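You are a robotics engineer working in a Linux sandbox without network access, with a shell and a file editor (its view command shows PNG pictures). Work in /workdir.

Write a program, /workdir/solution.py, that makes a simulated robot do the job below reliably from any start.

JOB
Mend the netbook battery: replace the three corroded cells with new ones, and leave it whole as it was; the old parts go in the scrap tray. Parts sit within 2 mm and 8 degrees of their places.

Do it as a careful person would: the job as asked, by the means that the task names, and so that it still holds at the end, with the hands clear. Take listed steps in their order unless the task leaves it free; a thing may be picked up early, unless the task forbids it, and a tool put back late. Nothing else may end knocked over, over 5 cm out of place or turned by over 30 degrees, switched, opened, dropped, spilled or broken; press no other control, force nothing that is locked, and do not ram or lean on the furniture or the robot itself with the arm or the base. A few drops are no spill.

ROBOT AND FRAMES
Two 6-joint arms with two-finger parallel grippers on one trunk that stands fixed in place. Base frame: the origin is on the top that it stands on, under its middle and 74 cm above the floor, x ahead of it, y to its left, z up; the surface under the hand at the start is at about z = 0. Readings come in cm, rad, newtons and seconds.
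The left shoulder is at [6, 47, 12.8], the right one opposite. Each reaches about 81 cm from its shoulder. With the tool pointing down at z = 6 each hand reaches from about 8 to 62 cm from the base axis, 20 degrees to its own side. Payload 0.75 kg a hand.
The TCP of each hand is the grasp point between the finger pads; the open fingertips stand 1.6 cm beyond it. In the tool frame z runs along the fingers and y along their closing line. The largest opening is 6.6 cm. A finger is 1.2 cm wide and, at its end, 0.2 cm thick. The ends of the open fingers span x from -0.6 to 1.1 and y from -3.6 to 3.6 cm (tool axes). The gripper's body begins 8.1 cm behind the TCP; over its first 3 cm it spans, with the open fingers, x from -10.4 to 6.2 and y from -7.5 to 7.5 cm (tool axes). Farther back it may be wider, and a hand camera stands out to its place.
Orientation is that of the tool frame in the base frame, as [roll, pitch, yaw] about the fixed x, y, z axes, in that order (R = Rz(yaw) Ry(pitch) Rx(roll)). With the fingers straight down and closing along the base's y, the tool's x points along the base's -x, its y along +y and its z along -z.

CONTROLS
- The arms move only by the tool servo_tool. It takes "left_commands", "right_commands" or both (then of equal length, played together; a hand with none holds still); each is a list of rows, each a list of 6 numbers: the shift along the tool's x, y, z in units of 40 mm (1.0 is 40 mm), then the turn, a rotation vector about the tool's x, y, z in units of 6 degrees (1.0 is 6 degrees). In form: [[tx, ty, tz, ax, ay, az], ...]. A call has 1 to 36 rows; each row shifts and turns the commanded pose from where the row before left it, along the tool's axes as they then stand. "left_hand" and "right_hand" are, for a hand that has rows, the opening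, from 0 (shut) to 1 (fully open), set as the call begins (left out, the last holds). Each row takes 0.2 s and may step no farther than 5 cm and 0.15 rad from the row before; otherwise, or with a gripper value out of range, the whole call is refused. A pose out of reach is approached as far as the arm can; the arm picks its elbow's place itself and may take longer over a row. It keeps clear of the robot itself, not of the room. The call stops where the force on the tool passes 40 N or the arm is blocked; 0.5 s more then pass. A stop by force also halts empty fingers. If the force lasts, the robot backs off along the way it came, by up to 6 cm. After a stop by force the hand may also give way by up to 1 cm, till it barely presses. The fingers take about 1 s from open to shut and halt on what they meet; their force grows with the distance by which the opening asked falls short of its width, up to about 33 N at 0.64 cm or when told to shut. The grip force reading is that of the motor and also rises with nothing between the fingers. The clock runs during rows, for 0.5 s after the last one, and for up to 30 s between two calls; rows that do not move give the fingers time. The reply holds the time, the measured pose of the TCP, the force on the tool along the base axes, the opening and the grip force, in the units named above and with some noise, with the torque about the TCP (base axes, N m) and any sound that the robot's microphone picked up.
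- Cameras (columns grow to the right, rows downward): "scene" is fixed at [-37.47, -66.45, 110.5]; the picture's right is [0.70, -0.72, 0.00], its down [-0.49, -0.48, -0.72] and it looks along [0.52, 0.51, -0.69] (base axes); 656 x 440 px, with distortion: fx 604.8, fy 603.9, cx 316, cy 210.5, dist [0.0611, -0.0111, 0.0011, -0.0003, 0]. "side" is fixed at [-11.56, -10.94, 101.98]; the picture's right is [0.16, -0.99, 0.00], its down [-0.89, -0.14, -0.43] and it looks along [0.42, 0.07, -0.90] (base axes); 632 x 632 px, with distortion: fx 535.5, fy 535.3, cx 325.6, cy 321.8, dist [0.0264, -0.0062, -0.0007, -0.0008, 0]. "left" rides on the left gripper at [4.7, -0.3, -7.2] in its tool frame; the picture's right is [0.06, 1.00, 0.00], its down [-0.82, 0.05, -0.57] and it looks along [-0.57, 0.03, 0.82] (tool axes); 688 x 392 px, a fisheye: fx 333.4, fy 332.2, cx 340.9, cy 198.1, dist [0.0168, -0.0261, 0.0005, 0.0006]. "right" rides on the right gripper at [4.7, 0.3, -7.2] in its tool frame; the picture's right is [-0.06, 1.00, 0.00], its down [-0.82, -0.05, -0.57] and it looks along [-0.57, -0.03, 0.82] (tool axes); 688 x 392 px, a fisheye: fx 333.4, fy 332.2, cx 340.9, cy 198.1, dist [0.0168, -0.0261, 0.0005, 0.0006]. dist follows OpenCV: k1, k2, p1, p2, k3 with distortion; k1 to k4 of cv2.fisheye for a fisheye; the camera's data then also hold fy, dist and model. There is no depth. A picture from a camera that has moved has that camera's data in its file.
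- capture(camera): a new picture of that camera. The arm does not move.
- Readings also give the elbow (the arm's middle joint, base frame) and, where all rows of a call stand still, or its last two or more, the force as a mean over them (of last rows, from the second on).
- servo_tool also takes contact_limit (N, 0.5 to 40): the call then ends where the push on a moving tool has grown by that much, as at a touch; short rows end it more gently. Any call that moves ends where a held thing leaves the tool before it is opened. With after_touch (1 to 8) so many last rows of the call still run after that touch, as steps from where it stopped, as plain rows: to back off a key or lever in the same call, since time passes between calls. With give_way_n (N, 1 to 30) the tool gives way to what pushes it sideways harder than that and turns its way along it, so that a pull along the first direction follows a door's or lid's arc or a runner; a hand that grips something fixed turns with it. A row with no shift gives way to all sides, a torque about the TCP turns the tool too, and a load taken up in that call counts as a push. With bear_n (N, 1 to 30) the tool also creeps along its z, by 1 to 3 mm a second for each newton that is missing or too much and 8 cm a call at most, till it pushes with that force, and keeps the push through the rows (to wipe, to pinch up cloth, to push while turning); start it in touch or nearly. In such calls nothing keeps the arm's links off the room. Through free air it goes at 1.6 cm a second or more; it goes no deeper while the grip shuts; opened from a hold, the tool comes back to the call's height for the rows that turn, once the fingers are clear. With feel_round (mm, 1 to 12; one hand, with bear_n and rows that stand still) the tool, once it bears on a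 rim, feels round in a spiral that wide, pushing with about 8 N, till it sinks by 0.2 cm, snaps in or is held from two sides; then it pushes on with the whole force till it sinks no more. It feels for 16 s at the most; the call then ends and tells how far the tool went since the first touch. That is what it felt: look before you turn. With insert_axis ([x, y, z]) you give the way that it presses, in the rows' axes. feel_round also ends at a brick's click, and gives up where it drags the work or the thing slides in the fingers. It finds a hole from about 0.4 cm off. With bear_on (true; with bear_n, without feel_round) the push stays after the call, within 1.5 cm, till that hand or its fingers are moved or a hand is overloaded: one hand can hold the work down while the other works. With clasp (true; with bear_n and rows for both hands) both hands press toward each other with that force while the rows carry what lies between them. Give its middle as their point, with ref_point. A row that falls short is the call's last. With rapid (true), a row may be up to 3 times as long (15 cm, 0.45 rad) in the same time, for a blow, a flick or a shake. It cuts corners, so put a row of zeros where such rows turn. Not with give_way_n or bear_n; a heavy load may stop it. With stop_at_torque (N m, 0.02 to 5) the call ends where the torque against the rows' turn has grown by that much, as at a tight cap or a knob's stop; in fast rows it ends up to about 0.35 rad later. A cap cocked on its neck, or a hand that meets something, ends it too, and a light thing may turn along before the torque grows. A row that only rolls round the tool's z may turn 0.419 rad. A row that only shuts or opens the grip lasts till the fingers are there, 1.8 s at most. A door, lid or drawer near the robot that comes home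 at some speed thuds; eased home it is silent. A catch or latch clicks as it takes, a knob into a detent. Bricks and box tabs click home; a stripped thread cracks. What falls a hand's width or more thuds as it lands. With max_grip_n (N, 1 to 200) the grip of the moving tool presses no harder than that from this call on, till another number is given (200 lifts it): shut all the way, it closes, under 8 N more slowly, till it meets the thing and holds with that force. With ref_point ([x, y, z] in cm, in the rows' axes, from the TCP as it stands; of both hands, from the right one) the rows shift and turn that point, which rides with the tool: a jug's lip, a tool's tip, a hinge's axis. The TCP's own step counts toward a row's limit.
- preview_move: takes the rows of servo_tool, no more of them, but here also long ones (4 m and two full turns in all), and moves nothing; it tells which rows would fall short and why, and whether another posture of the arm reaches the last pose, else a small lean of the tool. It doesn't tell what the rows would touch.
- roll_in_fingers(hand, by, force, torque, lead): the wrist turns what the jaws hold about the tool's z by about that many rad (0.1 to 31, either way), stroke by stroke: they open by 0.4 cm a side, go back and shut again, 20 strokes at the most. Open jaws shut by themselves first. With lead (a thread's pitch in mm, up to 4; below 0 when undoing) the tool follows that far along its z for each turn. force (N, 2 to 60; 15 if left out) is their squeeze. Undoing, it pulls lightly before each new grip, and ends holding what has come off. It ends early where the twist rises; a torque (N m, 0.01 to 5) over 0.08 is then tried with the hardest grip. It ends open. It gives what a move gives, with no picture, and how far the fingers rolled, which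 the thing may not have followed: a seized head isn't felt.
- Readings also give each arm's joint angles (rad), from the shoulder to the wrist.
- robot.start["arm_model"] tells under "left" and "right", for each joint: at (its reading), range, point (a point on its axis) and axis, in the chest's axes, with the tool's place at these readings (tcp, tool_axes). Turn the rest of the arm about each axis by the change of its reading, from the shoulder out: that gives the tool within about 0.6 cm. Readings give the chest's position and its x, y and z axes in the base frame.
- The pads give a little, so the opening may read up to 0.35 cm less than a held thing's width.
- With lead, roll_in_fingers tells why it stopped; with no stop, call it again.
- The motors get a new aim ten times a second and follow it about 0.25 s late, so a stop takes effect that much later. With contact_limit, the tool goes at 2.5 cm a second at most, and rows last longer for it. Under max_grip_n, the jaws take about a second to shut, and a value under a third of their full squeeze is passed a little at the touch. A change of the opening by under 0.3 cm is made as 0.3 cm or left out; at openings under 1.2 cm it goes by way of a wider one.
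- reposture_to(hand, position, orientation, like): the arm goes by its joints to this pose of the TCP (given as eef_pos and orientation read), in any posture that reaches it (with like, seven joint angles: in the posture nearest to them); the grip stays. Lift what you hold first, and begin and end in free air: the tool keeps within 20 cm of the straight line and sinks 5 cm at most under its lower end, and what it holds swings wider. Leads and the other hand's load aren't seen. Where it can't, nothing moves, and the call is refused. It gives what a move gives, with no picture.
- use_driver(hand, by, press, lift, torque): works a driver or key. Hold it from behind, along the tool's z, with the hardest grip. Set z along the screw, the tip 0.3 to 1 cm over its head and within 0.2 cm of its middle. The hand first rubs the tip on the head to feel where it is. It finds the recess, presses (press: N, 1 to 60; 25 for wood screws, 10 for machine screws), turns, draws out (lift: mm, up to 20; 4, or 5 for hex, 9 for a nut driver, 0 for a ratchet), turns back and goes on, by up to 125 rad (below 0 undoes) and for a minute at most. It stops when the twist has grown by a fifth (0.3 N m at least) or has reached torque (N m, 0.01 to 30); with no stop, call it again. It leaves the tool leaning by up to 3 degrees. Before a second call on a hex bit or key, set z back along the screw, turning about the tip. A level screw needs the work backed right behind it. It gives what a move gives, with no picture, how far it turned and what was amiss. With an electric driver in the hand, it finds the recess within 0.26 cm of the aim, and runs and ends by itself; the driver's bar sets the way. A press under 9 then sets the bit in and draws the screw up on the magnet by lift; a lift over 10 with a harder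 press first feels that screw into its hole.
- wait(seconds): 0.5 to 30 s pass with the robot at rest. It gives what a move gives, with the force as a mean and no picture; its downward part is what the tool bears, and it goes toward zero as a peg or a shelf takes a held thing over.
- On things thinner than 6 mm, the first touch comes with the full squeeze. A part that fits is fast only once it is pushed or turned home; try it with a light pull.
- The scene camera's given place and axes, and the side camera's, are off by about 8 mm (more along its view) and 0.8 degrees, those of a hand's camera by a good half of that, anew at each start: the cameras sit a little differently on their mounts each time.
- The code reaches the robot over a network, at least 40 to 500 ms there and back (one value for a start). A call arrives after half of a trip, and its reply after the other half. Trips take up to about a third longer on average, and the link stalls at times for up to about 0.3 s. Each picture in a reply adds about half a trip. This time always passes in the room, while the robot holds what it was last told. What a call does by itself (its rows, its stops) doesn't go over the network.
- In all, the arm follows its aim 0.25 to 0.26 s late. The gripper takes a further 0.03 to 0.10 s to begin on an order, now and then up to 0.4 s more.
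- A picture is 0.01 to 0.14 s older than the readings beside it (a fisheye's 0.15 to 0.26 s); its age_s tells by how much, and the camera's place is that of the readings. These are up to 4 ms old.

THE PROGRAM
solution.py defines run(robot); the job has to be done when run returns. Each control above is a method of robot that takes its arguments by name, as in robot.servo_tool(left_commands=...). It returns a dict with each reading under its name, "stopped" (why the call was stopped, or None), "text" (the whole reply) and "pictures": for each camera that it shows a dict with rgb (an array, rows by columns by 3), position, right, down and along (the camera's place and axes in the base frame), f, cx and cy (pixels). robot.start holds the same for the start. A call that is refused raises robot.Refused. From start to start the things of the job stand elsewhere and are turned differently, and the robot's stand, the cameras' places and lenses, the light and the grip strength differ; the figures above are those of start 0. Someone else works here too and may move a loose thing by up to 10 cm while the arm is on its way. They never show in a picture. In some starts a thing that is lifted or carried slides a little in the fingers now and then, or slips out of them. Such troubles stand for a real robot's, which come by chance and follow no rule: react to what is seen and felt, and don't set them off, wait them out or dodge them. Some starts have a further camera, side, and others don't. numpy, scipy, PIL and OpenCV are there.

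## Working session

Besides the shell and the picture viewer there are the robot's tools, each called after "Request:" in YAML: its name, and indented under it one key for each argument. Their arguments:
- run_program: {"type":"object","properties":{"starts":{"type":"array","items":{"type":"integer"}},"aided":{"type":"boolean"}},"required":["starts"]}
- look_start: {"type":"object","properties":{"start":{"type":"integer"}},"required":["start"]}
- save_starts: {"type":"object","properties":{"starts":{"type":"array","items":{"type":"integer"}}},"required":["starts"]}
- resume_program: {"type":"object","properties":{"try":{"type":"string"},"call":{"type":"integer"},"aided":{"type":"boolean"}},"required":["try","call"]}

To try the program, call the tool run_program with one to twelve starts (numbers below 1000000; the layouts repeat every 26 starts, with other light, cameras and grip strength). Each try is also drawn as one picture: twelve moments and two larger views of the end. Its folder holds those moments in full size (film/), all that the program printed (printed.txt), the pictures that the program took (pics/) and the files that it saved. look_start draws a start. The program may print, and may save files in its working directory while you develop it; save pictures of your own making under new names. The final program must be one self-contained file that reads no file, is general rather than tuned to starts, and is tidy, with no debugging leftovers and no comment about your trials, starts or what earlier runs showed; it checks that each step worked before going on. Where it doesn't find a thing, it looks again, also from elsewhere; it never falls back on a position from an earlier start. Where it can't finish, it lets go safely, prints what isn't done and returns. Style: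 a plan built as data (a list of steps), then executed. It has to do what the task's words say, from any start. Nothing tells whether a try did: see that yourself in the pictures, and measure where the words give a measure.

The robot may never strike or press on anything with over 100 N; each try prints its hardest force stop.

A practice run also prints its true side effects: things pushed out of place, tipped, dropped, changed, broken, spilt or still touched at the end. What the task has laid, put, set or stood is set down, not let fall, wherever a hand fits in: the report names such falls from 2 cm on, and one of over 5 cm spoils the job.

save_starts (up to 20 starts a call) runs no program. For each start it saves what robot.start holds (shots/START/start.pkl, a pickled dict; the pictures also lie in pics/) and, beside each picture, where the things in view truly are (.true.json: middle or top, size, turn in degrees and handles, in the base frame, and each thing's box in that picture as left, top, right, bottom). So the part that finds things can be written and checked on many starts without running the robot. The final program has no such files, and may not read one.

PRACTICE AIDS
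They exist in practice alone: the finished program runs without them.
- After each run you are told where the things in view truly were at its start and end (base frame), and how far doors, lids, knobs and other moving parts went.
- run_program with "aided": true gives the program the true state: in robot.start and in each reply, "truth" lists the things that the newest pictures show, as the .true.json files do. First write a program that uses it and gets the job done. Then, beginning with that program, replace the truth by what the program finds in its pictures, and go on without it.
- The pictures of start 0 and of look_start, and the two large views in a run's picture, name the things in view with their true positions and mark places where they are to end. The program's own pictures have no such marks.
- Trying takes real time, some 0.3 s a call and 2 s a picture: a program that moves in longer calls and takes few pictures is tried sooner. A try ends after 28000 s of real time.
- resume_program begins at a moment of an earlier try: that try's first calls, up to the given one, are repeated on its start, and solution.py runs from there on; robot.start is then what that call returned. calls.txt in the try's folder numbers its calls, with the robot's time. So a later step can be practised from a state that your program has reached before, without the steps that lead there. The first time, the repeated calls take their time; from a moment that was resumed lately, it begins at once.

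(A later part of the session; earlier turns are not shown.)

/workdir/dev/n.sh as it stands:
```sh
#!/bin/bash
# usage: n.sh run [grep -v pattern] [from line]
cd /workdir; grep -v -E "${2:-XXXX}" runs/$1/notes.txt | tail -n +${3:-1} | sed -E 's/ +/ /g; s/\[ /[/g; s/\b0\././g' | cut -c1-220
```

```bash
cd /workdir; cat src/00_head.py src/40_arm.py src/50_table.py src/25_hand.py src/30_models.py
```

```text
import copy

import cv2
import numpy as np
from scipy.optimize import least_squares
from scipy.spatial.transform import Rotation

# ---------------------------------------------------------------- arms

JOINTS = [0, 1, 3, 4, 5, 6]  # the third entry of a joint list is not a joint on these arms
DOWN = np.diag([-1.0, 1.0, -1.0])
FULL_OPENING = 6.6
UPPER_ARM, WALL_GAP = 30.0, 7.8  # its length, and how far its top may swing out beside the shoulder
STIFFNESS = np.array([65.0, 260.0, 230.0, 18.0, 55.0, 15.0])  # N m per rad


class Trouble(Exception):
    """A step did not work."""


def grasp(point, yaw=0.0, lean=0.0, spin=0.0):
    """The tool pose that has the fingertips' middle at this point and the wrist leaning towards yaw.

    The camera stands out towards yaw + 180 degrees, unless spin turns the tool about its own axis."""
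    R = turn(Z, yaw) @ turn(Y, lean) @ turn(Z, spin) @ DOWN
    return pose(R, np.asarray(point, float) - R @ TIP)


class Chain:
    """An arm's kinematics."""

    def __init__(self, model, chest):
        self.zero, self.range, points, axes = (np.array(model[k], float)[JOINTS]
                                               for k in ("at", "range", "point", "axis"))
        self.points, self.axes = points + chest, unit(axes)
        self.tool = pose(Rotation.from_matrix(np.transpose(model["tool_axes"])).as_matrix(), model["tcp"] + chest)
        self.shoulder = self.points[1]
        self.roll_sign = np.sign(self.axes[5] @ self.tool[:3, 2])

    def forward(self, q):
        """The tool's pose, the Jacobian, and a point on each joint's axis."""
        turns = Rotation.from_rotvec(self.axes * (q - self.zero)[:, None]).as_matrix()
        T, axes, points = np.eye(4), [], []
        for R, axis, point in zip(turns, self.axes, self.points):
            axes.append(T[:3, :3] @ axis)
            points.append(apply(T, point))
            T = T @ pose(R, point - R @ point)
        T = T @ self.tool
        return T, np.vstack([np.cross(axes, T[:3, 3] - points).T, np.transpose(axes)]), np.array(points)

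    def corrected(self, errors):
        """This chain with an offset in each joint and a twist at the tool."""
        chain = copy.copy(self)
        chain.zero, chain.tool = self.zero - errors[:6], self.tool @ from_twist(errors[6:12])
        return chain

    def solve(self, target, q=None):
        """Joint angles for a tool pose, near q or else with the elbow up; None if there are none."""
        fresh = q is None
        if fresh:
            out = target[:3, 3] - 20 * target[:3, 2] - self.shoulder
            q = np.array([self.axes[0, 2] * np.arctan2(out[1], out[0]), 0.2, 1.7, 0.0, 1.2, 0.0])
            q[5] = self.roll_sign * np.radians(yaw_of(inv(self.forward(q)[0]) @ target))
        for _ in range(30):
            T, J, _ = self.forward(q)
            error = np.r_[target[:3, 3] - T[:3, 3], Rotation.from_matrix(target[:3, :3] @ T[:3, :3].T).as_rotvec()]
            if np.abs(error).max() < 1e-4:
                return np.r_[q[:5], wrap(q[5], 2 * np.pi)] if fresh else q
            step = np.linalg.lstsq(J, error, rcond=None)[0]
            q = q + step / max(1.0, np.abs(step).max() / 0.4)
        return None

    def room(self, q):
        """How far these angles stay from the joints' ends, a stretched elbow, a straight wrist and the side wall."""
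        if q is None:
            return -np.inf
        swing = UPPER_ARM * np.sin(q[1]) * np.sin(self.axes[0, 2] * q[0]) * np.sign(self.shoulder[1])
        return min((q - self.range[:, 0]).min(), (self.range[:, 1] - q).min(), q[2] - 0.3, q[4] - 0.15,
                   (WALL_GAP - swing) / 8)

    def path(self, q, target, cm, degrees):
        """Joint angles along a straight line to the target, with the wrist rolling the way it can."""
        end = self.solve(target)
        if self.room(end) < 0.01:
            raise Trouble("a pose is out of reach")
        first, last = (self.forward(np.r_[a[:5], 0.0])[0] for a in (q, end))
        start = self.forward(q)[0]
        swing = Rotation.from_matrix(first[:3, :3].T @ last[:3, :3]).as_rotvec()
        roll = self.roll_sign * (end[5] - q[5])
        angle = np.degrees(norm(swing + roll * Z))
        count = int(max(norm(target[:3, 3] - start[:3, 3]) / cm, angle / degrees)) + 1
        path = []
        for t in np.arange(1, count + 1) / count:
            R = first[:3, :3] @ Rotation.from_rotvec(t * swing).as_matrix()
            R = R @ turn(Z, np.degrees(self.roll_sign * q[5] + t * roll))
            q_next = self.solve(pose(R, (1 - t) * start[:3, 3] + t * target[:3, 3]), path[-1] if path else q)
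            if q_next is None:
                raise Trouble("the way to a pose is out of reach")
            path.append(q_next)
        return path


class Arm:
    """One arm and its camera.

    motors is the chain as the readings give it, body the chain as it truly is. A running estimate of
    each joint's sag and friction lets a move land on its target."""

    def __init__(self, robot, readings, side):
        self.robot, self.readings, self.side = robot, readings, side
        self.motors = self.body = Chain(readings["arm_model"][side], np.array(readings["chest position"]))
        self.aim = self.read_pose
        self.lag = np.c_[np.zeros(6), [2, 12, 9, 3, 4, 3]] * 1e-3
        self.lag_cov = np.tile(np.diag([6e-3, 1.5e-3]) ** 2, (6, 1, 1))
        view = View(readings["pictures"][side])
        self.gain = view.balance()
        self.stated_mount = self.mount = inv(self.read_pose) @ view.T
        self.mount_readings, self.heard = [], ""

    def reading(self, name):
        return np.array(self.readings[f"{self.side}_{name}"], float)

    @property
    def read_pose(self):
        return pose(Rotation.from_euler("xyz", self.reading("orientation")).as_matrix(), self.reading("eef_pos"))

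    def angles(self, read_pose):
        q = self.reading("joint angles")[JOINTS]
        solved = self.motors.solve(read_pose, q)
        return q if solved is None else solved

    @property
    def q(self):
        return self.angles(self.read_pose)

    @property
    def pose(self):
        return self.body.forward(self.q)[0]

    @property
    def opening(self):
        return float(self.reading("opening"))

    def has_heard(self, *sounds):
        return any(sound in self.heard for sound in sounds)

    def reaches(self, *targets, margin=0.08):
        return all(self.body.room(self.body.solve(target)) > margin for target in targets)

    def play(self, aims, opening=None, **options):
        """Leads the commanded pose through these poses; tells whether all rows were played."""
        if opening is not None:
            options[self.side + "_hand"] = float(np.clip(opening / FULL_OPENING, 0, 1))
        rows = []
        for aim in aims:
            twist = to_twist(inv(self.aim) @ aim)
            parts = int(max(norm(twist[:3]) / 4.8, norm(twist[3:]) / 0.145)) + 1
            for i in range(parts):
                back = Rotation.from_rotvec(-twist[3:] * i / parts)
                row = np.r_[back.apply(twist[:3]) / 4, np.degrees(twist[3:]) / 6] / parts
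                rows.append(np.round(row, 7).tolist())
            self.aim = aim
        for i in range(0, len(rows), 36):
            try:
                reply = self.robot.servo_tool(**{self.side + "_commands": rows[i:i + 36]}, **options)
            except self.robot.Refused as refusal:
                self.aim = self.read_pose
                raise Trouble(f"a move was refused: {refusal}")
            self.readings.update(reply)
            self.heard += " ".join(text for text in reply["text"].splitlines() if text.startswith("heard"))
            if reply["stopped"] or "out of reach" in reply["text"]:
                self.aim = self.read_pose
                return False
        return True

    def move(self, *targets, cm=3.0, degrees=7.0, rest=2, free=True, **options):
        """Moves along straight lines through the targets; free says that nothing is touched on the way."""
        path, aims, sense = [self.q], [], np.zeros(6)
        for target in targets:
            path += self.body.path(path[-1], target, cm, degrees)
        for before, q in zip(path, path[1:]):
            sense = np.clip(sense + (q - before) / 0.002, -1, 1)
            aimed = q + self.lag[:, 0] + sense * self.lag[:, 1]
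            aims.append(self.motors.forward(aimed)[0])
        whole = self.play(aims + aims[-1:] * rest, **options)
        if whole and free:
            self.learn(aimed - self.q, sense, min(norm(path[-1] - path[0]), 1.0))
        return whole

    def settle(self, target, within=0.15, **options):
        """Moves to a target near by, and once or twice more if it lands off it."""
        for _ in range(3):
            if not self.move(target, cm=1.0, **options):
                return False
            if norm(self.error(target)[:3]) < within:
                break
        return True

    def line_up(self, target, point):
        """Turns the wrist till the shoulder alone can lower a point on the tool on to its place at the target.

        The joints stick and slip, so a small correction is made as a hop away and back."""
        hopped = np.zeros(3, bool)
        for _ in range(10):
            q, aimed = self.q, self.angles(self.aim)
            T, J, _ = self.body.forward(q)
            J[:3] += np.cross(J[3:].T, T[:3, :3] @ point).T
            step = np.linalg.solve(J[np.ix_([0, 1, 2, 5], [1, 3, 4, 5])], self.error(target, point)[[0, 1, 2, 5]])[1:]
            off = np.abs(step) > (0.002, 0.002, 0.005)
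            if not off.any():
                break
            first = q[3:] + step + self.lag[3:, 0] - 0.5 * self.lag[3:, 1]
            aimed[3:] = np.where(off, np.where(hopped, aimed[3:] + 0.7 * step, first), aimed[3:])
            hopped |= off
            away = aimed + 0.02 * np.r_[0, 0, 0, off]
            if not self.play([self.motors.forward(a)[0] for a in (away, away, aimed, aimed)]):
                return False
        return True

    def sink(self, z):
        """Lowers the TCP to this height on the shoulder alone; the other joints stay stuck and keep it in line."""
        q, aimed = self.q, self.angles(self.aim)
        T, J, _ = self.body.forward(q)
        step = (z - T[2, 3]) / J[2, 1]
        change = (q[1] + step + self.lag[1, 0] + np.sign(step) * self.lag[1, 1] - aimed[1]) * np.eye(6)[1]
        return self.play([self.motors.forward(aimed + t * change)[0] for t in (0.25, 0.5, 0.75, 1, 1)])

    def error(self, target, point=TIP):
        """The shift of a point on the tool, and the turn, that are missing to the target."""
        T = self.pose
        return np.r_[apply(target, point) - apply(T, point), to_twist(target @ inv(T))[3:]]

    def learn(self, lag, sense, travel):
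        for j in range(6):
            cov = self.lag_cov[j] + np.diag([0.7e-3 + 8e-3 * travel, 0.5e-3 * travel]) ** 2
            h = np.array([1.0, sense[j]])
            noise = 2.5e-3 + (1 - abs(sense[j])) * self.lag[j, 1]
            gain = cov @ h / (h @ cov @ h + noise ** 2)
            self.lag[j] += gain * np.clip(lag[j] - h @ self.lag[j], -0.02, 0.02)
            self.lag[j, 1] = np.clip(self.lag[j, 1], 1e-3, 25e-3)
            self.lag_cov[j] = cov - np.outer(gain, h @ cov)

    def push(self, force, rows=2):
        """Shifts the commanded pose by what makes the soft joints push with that much more force."""
        q = self.q
        step = self.body.forward(q)[1][:3].T @ force / 100 / STIFFNESS
        aimed = self.angles(self.aim)
        return self.play([self.motors.forward(aimed + step * (i + 1) / rows)[0] for i in range(rows)])

    def grip(self, opening, rows=1, **options):
        self.play([self.aim] * rows, opening, **options)
        return self.opening

    def look(self):
        view = View(self.robot.capture(camera=self.side)["pictures"][self.side])
        # The arm may have crept on since its last reading; the camera's stated pose tells where to.
        self.mount_readings.append(to_twist(inv(self.read_pose @ self.stated_mount) @ view.T))
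        usual = self.stated_mount @ from_twist(np.median(self.mount_readings, axis=0))
        view.q, view.opening = self.angles(view.T @ inv(usual)), self.opening
        self.place(view)
        self.gain = view.balance(self.gain)
        return view

    def place(self, view):
        """Gives a picture the camera's pose, and the fingers' outline, as they are now known."""
        view.tool = self.body.forward(view.q)[0]
        view.T = view.tool @ self.mount
        view.hidden = finger_mask(view, self.mount, view.opening)

    def fit_camera(self, views):
        """Finds how the camera sits on the hand from the clearest of these pictures of the open fingers."""
        for view in views:
            view.hidden = np.zeros_like(view.hidden)
        mount, share = max((fit_mount(view, self.stated_mount) for view in views), key=lambda fit: fit[1])
        if share < 0.6:
            raise Trouble(f"the {self.side} camera does not show its fingers")
        self.mount = mount
        for view in views:
            self.place(view)

    def calibrate(self, sightings, place, known):
        """Finds the arm's errors from (view, fit) pairs of one thing that lies flat at about this place.

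        Returns the thing's place and how badly the pairs agree, in standard deviations."""
        scale = np.r_[np.radians([1, 1, 1, 3, 3, 3]), spread(0.1, 0.3), np.array([1, 1, 2]) * (0.1 if known else 5)]
        weights = [np.linalg.cholesky(inv(fit.cov + np.diag(spread(0.03, 0.08) ** 2))).T for _, fit in sightings]

        def misfit(x):
            body, back = self.motors.corrected(x * scale), inv(place @ flat(*(x * scale)[12:]))
            return np.concatenate([x] + [w @ to_twist(back @ body.forward(view.q)[0] @ self.mount @ fit.T)
                                         for w, (view, fit) in zip(weights, sightings)])

        x = least_squares(misfit, np.zeros(15)).x
        self.body = self.motors.corrected(x * scale)
        return place @ flat(*(x * scale)[12:]), np.sqrt(np.mean(misfit(x)[15:] ** 2))
# ---------------------------------------------------------------- finding things on the table

GRID = 0.25  # cm per cell of a map
TABLE = np.array([[-4.0, -28.0], [72.0, 68.0]])  # the part of the table that is mapped
LYING = spread((1.0, 1.0, 0.08), (0.4, 0.3, 6))  # how well the pose of a thing on the table is known
COLOURS = ("wood", "dark", "white", "green", "red", "brown")


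def colour_classes(rgb):
    """One layer for each of COLOURS; a pixel may belong to none."""
    r, g, b = np.moveaxis(cv2.GaussianBlur(rgb, (0, 0), 0.8) + 1, -1, 0)
    green = (g > 1.16 * r) & (g > 1.1 * b) & (g - r > 10)
    red = (g < 0.5 * r) & (b > 0.55 * g) & (r > 60)
    grey = (b > 0.74 * r) & ~green
    wood = (g > 0.765 * r) & (g < 0.95 * r) & (b > 0.4 * r) & ~grey & (r > 60)
    brown = (g < 0.765 * r) & ~red & ~grey & (r > 40)
    dark = (grey & (g < 100)) | ((r < 45) & ~green)
    return np.stack([wood, dark, grey & (g >= 100), green, red, brown], -1).astype(np.float32)
< truncated lines 314-321 >
...view, area, z):
    """The picture's colour classes laid on a level plane, and how steeply each place is seen."""
    P = apply(inv(view.T), grid_points(area, z))
    uv = view.project(P)
    seen = view.sees(uv) & (P[..., 2] > 0)
    layers = colour_classes(view.rgb)
    maps = np.dstack([cv2.remap(layers[..., i:i + 3], *np.float32(np.moveaxis(uv, -1, 0)), cv2.INTER_LINEAR)
                      for i in (0, 3)])
    return maps * seen[..., None], seen * (view.T[2, 3] - z) / norm(P, axis=-1)


def disc(cm):
    size = int(cm / GRID) // 2 * 2 + 1
    return cv2.getStructuringElement(cv2.MORPH_ELLIPSE, (size, size))


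def broad(mask, cm):
    """The parts of a map that are at least this wide."""
    return cv2.morphologyEx(mask.astype(np.uint8), cv2.MORPH_OPEN, disc(cm)) > 0


def patch(x, y, mirror=False):
    """Sample points over a rectangle, with its mirror images in both axes if asked."""
    lo, hi = box(x, y, 0)[:, :2]
    axes = [np.linspace(a, b, min(int((b - a) / 0.45) + 2, 8)) for a, b in zip(lo, hi)]
    points = np.stack(np.meshgrid(*axes), -1).reshape(-1, 2)
    return np.concatenate([points * flip for flip in ((1, 1), (1, -1), (-1, 1), (-1, -1))])[::3] if mirror else points


class Kind:
    """How one kind of thing looks and is held.

    pattern lists (colours, weight, points) as seen from above on the level pattern_z; its first entry covers the
    middle. rest_z is the origin's height on the table. The fingertips hold it at the height pinch, where it is
    width wide."""

    def __init__(self, name, model, boxes, pattern, pattern_z, period=180, rest_z=0.0, width=0.0, pinch=0.0,
                 least_in_view=0.5):
        self.name, self.model, self.boxes, self.pattern, self.pattern_z = name, model, boxes, pattern, pattern_z
        self.period, self.rest_z, self.width, self.pinch = period, rest_z, width, pinch
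        self.least_in_view = least_in_view
        self.half, self.top = np.max(boxes, (0, 1))[:2], np.max(boxes, (0, 1))[2]
        self.spine = np.linspace(-1, 1, 15)[:, None] * (self.half[0] - self.half[1] / 2) * X


def cell_kind(name, wrapper, colours, weight, pinch):
    around = np.r_[patch((0, 3), (1.7, 2.1), True), patch((4.2, 4.6), (0, 0.5), True)]
    pattern = [(colours, weight, patch((-2.9, 2.1), 0.5)), (["red"], 0.75 - weight, patch((2.7, 3.1), 0.45)),
               (["wood", "dark"], 0.25, around)]
    return Kind(name, cell_model(wrapper), CELL_BOXES, pattern, 1.0, 360, CELL_RADIUS, 1.8, pinch, 0.85)


LABELLED = [(["white"], 0.35, patch(5.4, 1.0)), (["dark"], 0.4, patch((6.7, 10.6), (0.2, 1.3), True)),
            (["wood"], 0.25, patch((0, 10), (4.6, 5.0), True))]
PACK = Kind("battery", pack_model, PACK_BOXES, LABELLED, 3.4, least_in_view=0.4)
LID = Kind("lid", lid_model, LID_BOXES, LABELLED, 2.5, width=3.6, pinch=0.7)
CASE = Kind("case", case_model([]), CASE_BOXES,
            [(["dark", "green", "brown", "red"], 0.25, patch(6, 0.7)),
             (["dark"], 0.25, patch((0, 11), (1.3, 1.6), True)), (["dark"], 0.25, patch((11.4, 13.2), (0, 0.9), True)),
             (["wood"], 0.25, np.r_[patch((0, 12), (3.2, 3.6), True), patch((14.6, 15), (0, 1), True)])], 0.9)
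BOARD = Kind("board", board_model, [PLATE, BLOCK],
             [(["white"], 0.3, patch(0.9, 0.3)), (["green"], 0.45, patch((2.3, 7.5), (0.1, 0.6), True)),
              (["wood"], 0.25, patch((0, 7), (1.7, 2.1), True))], 0.5, width=1.41, pinch=0.48)
NEW_CELL = cell_kind("new cell", "green", ["green"], 0.5, -0.38)
OLD_CELL = cell_kind("corroded cell", "spotted", ["brown", "white"], 0.3, -0.46)
TRAY = Kind("scrap tray", tray_model, TRAY_BOXES,
            [(["red", "brown", "white", "dark"], 0.1, patch(3, 4)),
             (["red"], 0.55, np.r_[patch((4.7, 5.1), (0, 5.2), True), patch((0, 4.2), (5.7, 6.1), True)]),
             (["wood"], 0.35, np.r_[patch((6.3, 6.7), (0, 5.2), True), patch((0, 4.2), (7.3, 7.7), True)])], 2.0)


def pattern_matches(view, kind, area, most=5):
    """Poses on the table where the picture's colours suit this kind of thing, the best first."""
    layers, steep = top_view(view, area, kind.pattern_z)
    seen = steep > 0.3
    maps = [layers[..., [COLOURS.index(c) for c in colours]].sum(-1) * seen for colours, _, _ in kind.pattern]
    backdrop = broad(layers[..., 1:3].sum(-1) > 0.5, 9)
    key = cv2.dilate(np.uint8((maps[0] > 0.5) & ~backdrop), disc(0.8)) > 0
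    centres = np.argwhere(key[::2, ::2]) * 2
    yaws = np.arange(0, kind.period, 5.0)
    score = np.zeros((len(yaws), len(centres)))
    pad = int(16 / GRID)
    for (_, weight, points), match in zip(kind.pattern, maps):
        votes = np.pad(2 * match - seen, pad).astype(np.float32)
        stride = (votes.shape[1], 1)
        for row, yaw in zip(score, yaws):
            offsets = np.rint(points @ turn(Z, yaw)[:2, :2].T / GRID).astype(int) @ stride
            row += weight * votes.ravel()[((centres + pad) @ stride)[:, None] + offsets].mean(1)
    found = []
    while len(centres) and len(found) < most and score.max() > 0.35:
        i, j = np.unravel_index(score.argmax(), score.shape)
        found.append(flat(*(area[0] + centres[j] * GRID), yaws[i], kind.rest_z))
        local = (centres - centres[j]) * GRID @ turn(Z, yaws[i])[:2, :2]
        score[:, (np.abs(local) < kind.boxes[0][1, :2] + 0.4).all(1)] = 0
    return found


def fit_near(view, model, place, sd, search=(0.8, 0.8, 0, 6)):
    """Fits a model round a place in the base frame; search gives the range in x, y, z and yaw."""
    prior = inv(view.T) @ place
    fine = max(0.05, 0.006 * norm(prior[:3, 3]))
    ranges = {0: (search[0], 2 * fine), 1: (search[1], fine), 2: (search[2], 0.7), 5: (np.radians(search[3]), 0.015)}
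    fit = fit_pose(view, prior, model, sd, search_pose(view, prior, model, ranges))
    fit.place = view.T @ fit.T
    return fit


def sound(fit, within=0.15, count=30):
    return fit.share > 0.6 and fit.count > count and fit.sd[:2].max() < within


def sightings(view, kind, model=None, rough=False):
    """Fits of all things of a kind in this picture; rough allows for an uncalibrated arm or a thing that lies high."""
    sd, search = (spread(1.5, 4), (1.6, 1.0, 2.8, 5)) if rough else (LYING, (0.9, 0.8, 0, 7))
    model = model or kind.model
    fits = [fit_near(view, model, T, sd, search) for T in pattern_matches(view, kind, TABLE)]
    fits = [fit_near(view, model, fit.place, sd, search) if rough and 0.3 < fit.share < 0.8 else fit for fit in fits]
    return [fit for fit in fits if sound(fit, 0.3) and fit.in_view > kind.least_in_view]


def face(fit, place):
    """Turns the fit of a thing whose ends look alike so that it points the way of this place."""
    if fit.place[:3, 0] @ place[:3, 0] < 0:
        flip = np.diag([-1.0, -1.0, 1.0, -1.0, -1.0, 1.0])
        fit.T, fit.place, fit.cov = fit.T @ flat(0, 0, 180), fit.place @ flat(0, 0, 180), flip @ fit.cov @ flip
    return fit


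def distance_map(mask):
    """How far each place is from the mask; negative inside it."""
    outside, inside = (cv2.distanceTransform(np.uint8(m), cv2.DIST_L2, 5) for m in (~mask, mask))
    return (outside - inside) * GRID


def map_values(values, points):
    ij = np.clip(np.rint((points[..., :2] - TABLE[0]) / GRID).astype(int), 0, np.array(values.shape) - 1)
    return values[ij[..., 0], ij[..., 1]]


def box_gap(place, half, points):
    """How far points lie beside a rectangle of these half sizes."""
    return norm(np.maximum(np.abs(apply(inv(place), points)[..., :2]) - half, 0), axis=-1)


class Table:
    """Where the table is bare, and how far each place is from the walls, the leaflet and other tall things."""

    def __init__(self, views=()):
        self.points = grid_points(TABLE, 0.0)
        wood, low = np.zeros((2,) + self.points.shape[:2], bool)
        for view in views:
            layers, steep = top_view(view, TABLE, 0.0)
            wood |= broad((layers[..., 0] > 0.6) & (steep > 0.45), 1.0)
            low |= broad((layers[..., 4:].sum(-1) > 0.5) & (steep > 0.45), 2.5)
        labels = cv2.connectedComponents(np.uint8(wood))[1]
        self.bare = wood & (labels == np.bincount(labels.ravel(), wood.ravel()).argmax())
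        self.from_tall = distance_map(broad(~self.bare & ~low, 7.5))

    def free_places(self, thing, others):
        """Places where a long thing could lie with room for the fingers, the nearest and roomiest first."""
        taken = ~self.bare
        for other in others:
            taken |= box_gap(other.place, other.kind.half, self.points) == 0
        room = distance_map(taken)
        centres = self.points[::4, ::4].reshape(-1, 3)
        found = []
        for angle in (0, -20, 20, -45, 45, -70, 70, 90):
            yaw = yaw_of(thing.place) + angle
            spines = centres[:, None] + apply(flat(0, 0, yaw), thing.kind.spine)
            gap = map_values(room, spines).min(1) - thing.kind.half[1]
            cost = 0.2 * norm(centres - thing.place[:3, 3], axis=1) + 0.03 * abs(angle) - 6 * np.minimum(gap, 3.2)
            found += [(cost[i], *centres[i, :2], yaw) for i in np.flatnonzero(gap > 1.2)]
        return (flat(x, y, yaw, thing.kind.rest_z) for _, x, y, yaw in sorted(found)[:1500])
# ---------------------------------------------------------------- the hand as its camera sees it

TIP = np.array([0.44, 0.0, 1.45])  # middle of the fingertips, in the tool frame
WRIST = np.array([0.0, 0.0, -20.0])
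FINGER_SHAPE = np.array([(-0.1, 0, 1.425), (0.98, -0.14, 1.425), (1.78, 0.97, -2), (2.1, 1.5, -3.5),
                         (2.4, 1.4, -3.9), (2.5, 4.4, -4.3), (2.5, 6, -6), (-1.5, 6, -7), (-1.5, 0, -7),
                         (-1.12, 0, -4.5), (-0.69, 0, -2)])
SHUT_FINGERS = [box((-0.3, 1.2), 0.5, (0.4, 1.5)), box((-0.9, 1.9), 1.3, (-3, 0.4))]


def open_fingers(_eye):
    edges = Edges()
    for side in (-1, 1):
        tip, top, back, root, knee = (FINGER_SHAPE[[0, 1, 2, 9, 10]] + 3.3 * Y) * (1, side, 1)
        edges += (line(tip, tip + 1.08 * X, -Z, "finger", 0.06) + line(tip, knee, X, "finger", 0.15)
                  + line(knee, root, X, "finger", 0.2) + line(top, back, -X, "finger", 0.15))
    return edges


def fit_mount(view, stated):
    """The camera's true pose in the tool frame, from a picture of the open fingers."""
    found = search_pose(view, inv(stated), open_fingers, {0: (1.4, 0.08), 1: (1.2, 0.08), 2: (1.6, 0.12)})
    fit = fit_pose(view, inv(stated), open_fingers, spread(0.4, 0.4), found)
    return inv(fit.T), fit.share


def finger_mask(view, mount, opening):
    mask = np.zeros(view.raw.shape[:2], np.uint8)
    rim = np.concatenate([np.linspace(a, b, 6)[:-1] for a, b in zip(FINGER_SHAPE, np.roll(FINGER_SHAPE, -1, 0))])
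    for side in (-1, 1):
        uv = view.project(apply(inv(mount), (rim + opening / 2 * Y) * (1, side, 1)))
        cv2.fillPoly(mask, [np.rint(uv).astype(np.int32)], 1)
    return cv2.dilate(mask, np.ones((5, 5))) > 0
# ---------------------------------------------------------------- the parts
# Each part's x runs along it, towards the plus end. A cell's origin is its middle, the others' their underside.

CELL_RADIUS, CAP_RADIUS, CELL_END, CELL_BAND = 0.9, 0.72, 3.25, 2.5
SEAT_X, SEAT_Z, MARK_X, FLOOR_Z = (6.9, 0.0, -6.9), 1.18, 2.28, 0.26
TRAY_FLOOR, CELL_AREA = 0.4, 10.5  # the area is that of a cell's wrapper, seen from above
BOARD_SEAT, LID_SEAT = shift(z=2.1), shift(z=0.9)

CELL_BOXES = [box(3.25, CELL_RADIUS, CELL_RADIUS)]
PLATE, BLOCK = box(7.92, 0.9, (0, 0.15)), box(1.5, 0.705, (0.15, 0.93))
LID_BOXES = [box(11.1, 1.79, (0, 2.45))]
EARS = [box((11 * end, 13.58 * end), 1.275, (0, 0.85)) for end in (-1, 1)]
END_WALLS = [box((10.35 * end, 10.79 * end), 1.52, (0, 1.76)) for end in (-1, 1)]
CASE_BOXES = [box(11.1, 1.795, (0, 0.85))] + EARS + END_WALLS
PACK_BOXES = [box(11.1, 1.79, (0, 3.35))] + EARS
DIVIDERS = [box((x - 0.25, x + 0.25), 0.85, (0, 2.85)) for x in (-3.45, 3.45)]
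TRAY_BOXES = [box(5.5, 6.5, (0, 2.4))]
SIDE_WALLS = [box(11.1, (1.0 * side, 1.8 * side), (0, 1.0)) for side in (-1, 1)]


def label(z):
    return rectangle(-6.03, 6.03, -1.317, 1.317, z, "white")


def plus_mark(x, arm=0.495, half=0.147):
    edges, centre = Edges(), np.array([x, 0, FLOOR_Z])
    for u, v in ((X, Y), (-X, Y), (Y, X), (-Y, X)):
        edges += line(centre + arm * u - half * v, centre + arm * u + half * v, -u, "red", 0.1, 0.07)
        for side in (-v, v):
            edges += line(centre + half * (u + side), centre + arm * u + half * side, -side, "red", 0.1, 0.07)
    return edges


def pole_marks(x, side):
    plus, minus = x + MARK_X * side, x - MARK_X * side
    return plus_mark(plus) + rectangle(minus - 0.507, minus + 0.507, -0.146, 0.146, FLOOR_Z, "white", 0.15, 0.1)


def pack_model(eye):
    return outline(PACK_BOXES, eye, "dark") + label(3.45)


def lid_model(eye):
    return outline(LID_BOXES, eye, "dark") + label(2.55)


def case_model(contents, poles=()):
    """The open case with these boxes in it; poles says for each seat to which side of it its plus mark lies."""
    contents = contents + DIVIDERS
    marks = sum((pole_marks(x, side) for x, side in zip(SEAT_X, poles)), Edges())
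    return lambda eye: (outline(CASE_BOXES, eye, "dark", contents)
                        + unhidden(marks, eye, contents + END_WALLS + SIDE_WALLS))


def tray_model(eye):
    """The straight parts of the rim, where no outer wall shows below them."""
    edges = rectangle(-5.5, 5.5, -6.5, 6.5, 2.4, "red", 0.25, 0.25)
    straight = (np.abs(edges.P[:, :2]) < (4.3, 5.3)).any(1)
    return edges[straight & (((edges.P - eye) * edges.inward).sum(1) < 0.15 * (eye[2] - 2.4))]


def board_model(eye):
    rings = sum((arc(np.array([x, 0, 0.15]), X, Y, 0.46, "gold", 20) for x in (-3.45, 3.45)), Edges())
    return (unhidden(outline([PLATE], eye, "green") + rings, eye, [BLOCK])
            + outline([BLOCK], eye, "white", step=0.2, end_step=0.12))


def cell_model(wrapper):
    """A cell whose wrapper shows edges of this kind."""

    def model(eye):
        up = unit(eye * (0, 1, 1))
        across = np.cross(up, X)
        limb = np.degrees(np.arccos(min(CELL_RADIUS / norm(eye[1:]), 0.9)))
        near_half, far_half = (20 - limb, limb - 20), (limb + 20, 340 - limb)
        edges = arc(CELL_BAND * X, up, across, CELL_RADIUS, "red", 12, X, near_half)
        edges += arc((0.06 - CELL_END) * X, up, across, CAP_RADIUS if eye[0] < -CELL_END - 1 else CELL_RADIUS - 0.02,
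                     wrapper, 12, X, near_half)
        edges += arc((CELL_END - 0.02) * X, up, across, CELL_RADIUS - 0.02, "red", 12, -X,
                     far_half if eye[0] > CELL_END else near_half)
        for angle in np.radians((-limb, limb)):
            out = np.cos(angle) * up + np.sin(angle) * across
            ends = [x * X + CELL_RADIUS * out for x in (-CELL_END, CELL_BAND, CELL_END)]
            edges += line(ends[0], ends[1], -out, wrapper, 0.2) + line(ends[1], ends[2], -out, "red", 0.15)
        return edges

    return model
```

```bash
cd /workdir; cat dev/rp.py dev/logger.py dev/spy.py dev/sum.sh dev/tr.sh; ls runs | tail -14; ls runs/033_start139
```

```text
"""Offline replay of a logged run with the current src: from rp import *; replay('015_start0'); show([...])"""
import sys, glob, os; sys.path.insert(0,'/workdir/dev')
from tools import load
from lib import draw as _d, grid, save
import lib
class End(Exception): pass
class Fake:
    class Refused(Exception): pass
    def __init__(s, L, upto, keep): s.keep=keep; s.L=L; s.n=0; s.start=L[0][2]; s.upto=upto
    def __getattr__(s, name):
        def f(**kw):
            if s.n+1>=len(s.L) or s.n>=s.upto: raise End('log ends')
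            n,k,r=s.L[s.n+1]
            if n!=name: raise End(f'diverged at {s.n+1}: {name} vs {n}')
            s.n+=1; return r
        return f
def replay(run, upto=10**9, own=True, keep=()):
    """own: use the solution.py stored with the run; otherwise current src"""
    G={}; L=load('/workdir/runs/'+run)
    src=open(f'/workdir/runs/{run}/solution.py').read() if own else ''.join(open(f).read() for f in sorted(glob.glob('/workdir/src/*.py'))+['/workdir/dev/logger.py','/workdir/dev/spy.py'])
    exec(compile(src,'sol','exec'),G)
    try: G['run'](Fake(L,upto,keep),False)
    except End as e: print(e)
    G['L']=L
    return G
def show(G, calls, name='view/a.png', s=1.0, cols=2, crop=None, last=9):
    ims=[]
    for c in calls:
        F=[f for f in G['FITS'] if f[0]==c][-last:]
        import cv2
        im=lib.draw(F[-1][1] if len(F)==1 else F[0][1],[],s,crop=None)
        for _,v,model,f in F:
            im2=lib.draw(v,[(f.T,model)],s); base=lib.draw(v,[],s); m=(im2!=base).any(-1); im[m]=im2[m]
        if crop: im=im[int(crop[1]*s):int(crop[3]*s),int(crop[0]*s):int(crop[2]*s)].copy()
        cv2.putText(im,str(c)+' '+' '.join('%.2f'%f[3].share for f in F),(4,14),0,0.5,(255,255,0),1); ims.append(im)
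    save(name,grid(ims,min(cols,len(ims))))
if __name__=='__main__':
    calls=[int(a) for a in sys.argv[2].split(',')]
    G=replay(sys.argv[1],max(calls),keep=calls); s=float(sys.argv[3]) if len(sys.argv)>3 else 1.0
    crop=[int(a) for a in sys.argv[4].split(',')] if len(sys.argv)>4 else None
    show(G,calls,s=s,crop=crop,cols=int(sys.argv[5]) if len(sys.argv)>5 else 2)
class Logged:
    def __init__(s, robot):
        s._r = robot; s.start = robot.start; s.Refused = robot.Refused; s.n = 0
        s._f = open('log.pkl', 'wb'); s._put('start', {}, robot.start)
    def _put(s, name, kw, r):
        r = dict(r)
        if 'pictures' in r:
            r['pictures'] = {c: {**p, 'rgb': cv2.imencode('.png', np.ascontiguousarray(p['rgb']))[1]} for c, p in r['pictures'].items()}
        pickle.dump((name, kw, r), s._f); s._f.flush()
    def __getattr__(s, name):
        def f(**kw):
            r = getattr(s._r, name)(**kw); s.n += 1; s._put(name, kw, r); return r
        return f
import pickle, traceback, time
np.set_printoptions(precision=2, suppress=True, linewidth=200)
def deg(v): return np.r_[v[:3], np.degrees(v[3:])]
_notes = None; _rob = None; _job = None
def note(*a):
    print(f'[{_rob.n}]', *a, file=_notes); _notes.flush()
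def _p(T): return '(%.2f %.2f %.2f y%.1f p%.1f)' % (*T[:3, 3], yaw_of(T), np.degrees(np.arcsin(np.clip(T[2, 0], -1, 1))))
def _f(f): return 'sh %.2f iv %.2f n %d sd %s' % (f.share, f.in_view, f.count, f.sd[:3])
def _wrap(cls, name, after):
    old = getattr(cls, name)
    def new(self, *a, **k):
        r = old(self, *a, **k); after(self, r, *a, **k); return r
    setattr(cls, name, new)
FITS = []
_fit_pose = fit_pose
def fit_pose(view, prior, model, sd, start=None, **k):
    f = _fit_pose(view, prior, model, sd, start, **k); f.prior = prior; FITS.append((_rob.n if _rob else -1, view, model, f))
    if isinstance(_rob, Logged): del FITS[:-12]
    elif _rob is not None: FITS[:] = [x for x in FITS if x[0] in _rob.keep or x[0] > _rob.n - 6]
    return f
def _last():
    f = FITS[-1][3]; return _f(f) + ' d ' + str(deg(to_twist(inv(f.prior) @ f.T)))
_wrap(Worker, 'refit', lambda s, r, thing, *a, **k: note('  refit', thing.kind.name, 'OK' if r else 'FAIL', _p(thing.place), _last()))
_look = Worker.look
def look(s):
    try: return _look(s)
    finally:
        if s.held and FITS and FITS[-1][0] == _rob.n: note('  hold', s.held.kind.name, 'w %.2f' % s.arm.opening, _last())
Worker.look = look
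_wrap(Arm, 'settle', lambda s, r, target, *a, **k: note('   settle', s.side[0], 'z %.2f' % apply(target, TIP)[2], deg(s.error(target))[[0, 1, 2, 5]]))
_wrap(Arm, 'push', lambda s, r, force, *a: note('   push', s.side[0], force[2], 'tip', apply(s.pose, TIP), s.reading('contact_force'), s.heard, r))
_wrap(Arm, 'grip', lambda s, r, *a, **k: note('   grip', a, r))
_wrap(Arm, 'calibrate', lambda s, r, pairs, *a: note('  calibrate', s.side, len(pairs), _p(r[0]), 'chi %.2f' % r[1]))
_wrap(Arm, 'fit_camera', lambda s, r, V: note('  camera', s.side, np.array([f[3].share for f in FITS[-len(V):]]), deg(to_twist(inv(s.stated_mount) @ s.mount))))
_wrap(Arm, 'play', lambda s, r, *a, **k: r or note('   STOP', s.side, s.readings['stopped'], [l for l in s.readings['text'].splitlines() if 'reach' in l]))
_wrap(Worker, 'lower', lambda s, r, goal, *a: note('  lower', r, _p(goal), misplacement(s.held.place, goal)))
_wrap(Worker, 'recognise', lambda s, r, thing, v: note('  recognise', thing.kind.name, r, _p(thing.place)))
_wrap(Job, 'check_seated', lambda s, r, thing, seat, *a: note('  seated', misplacement(FITS[-1][1].T @ FITS[-1][3].T, s.case.place @ seat), _f(FITS[-1][3])))
_wrap(Job, 'survey', lambda s, r: note('  things', [(t.kind.name, _p(t.place)) for t in [s.tray] + s.new]))
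_wrap(Job, 'unseen_in_tray', lambda s, r: note('  unseen %.2f' % r))
_lu = {}
def _after_lu(s, r, target, point):
    _lu['t'] = (target, point); note('   lineup', deg(s.error(target, point)))
_wrap(Arm, 'line_up', _after_lu)
_wrap(Arm, 'sink', lambda s, r, z: note('   sink dz %.2f' % (s.pose[2, 3] - z), deg(s.error(*_lu['t'])), s.reading('contact_force')))
_rec = Job.recover
def _recover(s):
    note('RECOVER')
    try: _rec(s)
    except Trouble as t:
        note('TROUBLE', t, [f'{f.name}:{f.lineno}' for f in traceback.extract_tb(t.__traceback__)][1:]); raise
Job.recover = _recover
_attempt = attempt
def attempt(job, title, action, *a):
    global _job
    _job = job
    def act(job, *a):
        note('STEP', title, 't %.0f' % job.arm.readings['clock'])
        try: action(job, *a)
        except Trouble as t:
            note('TROUBLE', t, [f'{f.name}:{f.lineno}' for f in traceback.extract_tb(t.__traceback__)][1:]); raise
    return _attempt(job, title, act, *a)
_run = run
def run(robot, log=True):
    global _notes, _rob
    _rob = Logged(robot) if log else robot
    _notes = open('notes.txt' if log else '/tmp/notes.txt', 'w')
    _run(_rob)
_print = print
def print(*a, **k):
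    if 'file' in k: return _print(*a, **k)
    _print(' '.join(map(str, a))[:75])
#!/bin/bash
# usage: sum.sh 029  -> anomalies in each run
cd /workdir; for d in runs/$1_*; do r=${d#runs/}; echo "== $r unseen: $(grep unseen $d/notes.txt | awk '{printf "%s ",$3}')"; dev/n.sh $r | grep -E "DROP|TROUBLE|STOP|FAIL|recognise.*True|lower False" | sed -E "s/ sd \[[^]]*\]//; s/ p-?0?\.0\)/)/; s/ d \[.*//" | grep -v "scrap tray FAIL.*sh \(1\|.9\)" | cut -c1-${2:-150}; done
#!/bin/bash
# usage: tr.sh run pattern before [exclude] [max]
cd /workdir; dev/n.sh $1 "${4:-XXXX}" | sed -E 's/ sd \[[^]]*\]//; s/ p-?0?\.0\)/)/' | grep -m ${5:-9} -B $3 -E "TROUBLE.*$2" | sed -E "s/ \['.*//"
032_start137
032_start138
033_start139
033_start140
033_start141
033_start142
033_start143
033_start144
033_start145
033_start146
033_start147
033_start148
033_start149
033_start150
calls.txt
film
film.png
log.pkl
notes.txt
pics
printed.txt
solution.py
```

```bash
cd /workdir; grep -n -E "STEP|TROUBLE|STOP|things|RECOVER" runs/033_start139/notes.txt | cut -c1-220; tail -12 runs/033_start139/notes.txt | cut -c1-200; ls runs/033_start139/pics | tail -12; cat dev/tools.py | head -40
```

```text
1:[0] STEP look over the table t 0
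4:[23] STEP take the lid off t 36
29:[70] STEP lift the board out t 116
42:[89] STEP put corroded cell 1 in the scrap tray t 139
59:[113] STEP put corroded cell 2 in the scrap tray t 170
76:[138] STEP put corroded cell 3 in the scrap tray t 204
94:[164] STEP read the pole marks t 240
98:[170] STEP lay new cell 1 in, red end to plus t 246
119:[196] STEP lay new cell 2 in, red end to plus t 288
140:[233] STEP lay new cell 3 in, red end to plus t 339
142:[236]    STOP left stopped in row 17 (left hand): the force on the tool passed its limit at 40 N (the readings are from after the stop); the commanded pose is now the measured one []
143:[237] TROUBLE the arm was stopped on its way ['fit_cell:1613', 'take:1263', 'watch:1217', 'travel:1108', 'go:1077']
144:[237] RECOVER
145:[237] STEP lay new cell 3 in, red end to plus t 346
147:[240]    STOP left stopped in row 17 (left hand): the force on the tool passed its limit at 40 N (the readings are from after the stop); the commanded pose is now the measured one []
148:[241] TROUBLE the arm was stopped on its way ['fit_cell:1613', 'take:1263', 'watch:1217', 'travel:1108', 'go:1077']
149:[241] RECOVER
150:[241] STEP lay new cell 3 in, red end to plus t 355
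153:[246]    STOP left stopped in row 6 (left hand): the force on the tool passed its limit at 40 N (the readings are from after the stop); the commanded pose is now the measured one []
155:[246] TROUBLE the arm was stopped ['fit_cell:1613', 'take:1266', 'close_on:1231', 'settle:1082']
156:[246] RECOVER
157:[247] STEP lay new cell 3 in, red end to plus t 367
160:[252]    STOP left stopped in row 7 (left hand): the force on the tool passed its limit at 40 N (the readings are from after the stop); the commanded pose is now the measured one []
162:[252] TROUBLE the arm was stopped ['fit_cell:1613', 'take:1266', 'close_on:1231', 'settle:1082']
163:[252] STEP let go t 378
[245]   refit new cell OK (34.21 52.93 0.92 y-46.6 p0.0) sh 0.89 iv 1.00 n 100 sd [0.03 0.01 0.06] d [-0.04 -0.11  0.02  0.   -0.06 -0.18]
[246]    STOP left stopped in row 6 (left hand): the force on the tool passed its limit at 40 N (the readings are from after the stop); the commanded pose is now the measured one []
[246]    settle l z 2.32 [-0.85  3.13 -1.7  -5.43]
[246] TROUBLE the arm was stopped ['fit_cell:1613', 'take:1266', 'close_on:1231', 'settle:1082']
[246] RECOVER
[247] STEP lay new cell 3 in, red end to plus t 367
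[249]   refit case OK (30.06 16.84 0.04 y-91.1 p0.0) sh 0.99 iv 0.88 n 182 sd [0.02 0.01 0.04] d [ 0.02  0.03  0.04 -0.02 -0.07  0.01]
[251]   refit new cell OK (34.19 52.92 0.89 y-46.6 p0.0) sh 0.89 iv 1.00 n 100 sd [0.03 0.01 0.06] d [-0.   -0.01 -0.01  0.   -0.06 -0.06]
[252]    STOP left stopped in row 7 (left hand): the force on the tool passed its limit at 40 N (the readings are from after the stop); the commanded pose is now the measured one []
[252]    settle l z 2.29 [-0.64  3.19 -1.16 -4.22]
[252] TROUBLE the arm was stopped ['fit_cell:1613', 'take:1266', 'close_on:1231', 'settle:1082']
[252] STEP let go t 378
272_left.json
272_left.png
276_left.json
276_left.png
281_left.json
281_left.png
283_left.json
283_left.png
287_left.json
287_left.png
289_left.json
289_left.png
import pickle, numpy as np, cv2
from scipy.spatial.transform import Rotation as Rot
np.set_printoptions(precision=3, suppress=True, linewidth=170)
def load(run):
    out=[]
    with open(f'{run}/log.pkl','rb') as f:
        while True:
            try: n,kw,r=pickle.load(f)
            except EOFError: break
            for c,p in r.get('pictures',{}).items(): p['rgb']=cv2.imdecode(p['rgb'],1)
            out.append((n,kw,r))
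    return out
def rpy(o): return Rot.from_euler('xyz', o).as_matrix()
class Kin:
    def __init__(s, start, side):
        m=start['arm_model'][side]; k=[0,1,3,4,5,6]; s.k=k
        c=np.array(start['chest position'])
        s.at=np.array(m['at'])[k]; s.pt=np.array(m['point'])[k]+c
        s.ax=np.array(m['axis'])[k]; s.ax/=np.linalg.norm(s.ax,axis=1)[:,None]
        s.p0=np.array(m['tcp'])+c; s.R0=Rot.from_matrix(np.array(m['tool_axes']).T).as_matrix()
    def fk(s,q):
        R=np.eye(3); t=np.zeros(3); A=[]; P=[]
        for i in range(6):
            A.append(R@s.ax[i]); P.append(R@s.pt[i]+t)
            Ri=Rot.from_rotvec(s.ax[i]*(q[i]-s.at[i])).as_matrix()
            t=t+R@(s.pt[i]-Ri@s.pt[i]); R=R@Ri
        p=R@s.p0+t; A=np.array(A); P=np.array(P)
        return p,R@s.R0,np.vstack([np.cross(A,p-P).T,A.T])
    def ik(s,p,R,q):
        q=np.array(q,float)
        for i in range(20):
            p1,R1,J=s.fk(q)
            e=np.r_[p-p1,Rot.from_matrix(R@R1.T).as_rotvec()]
            q+=np.linalg.solve(J,e)
            if np.abs(e).max()<1e-6: break
        return q
```

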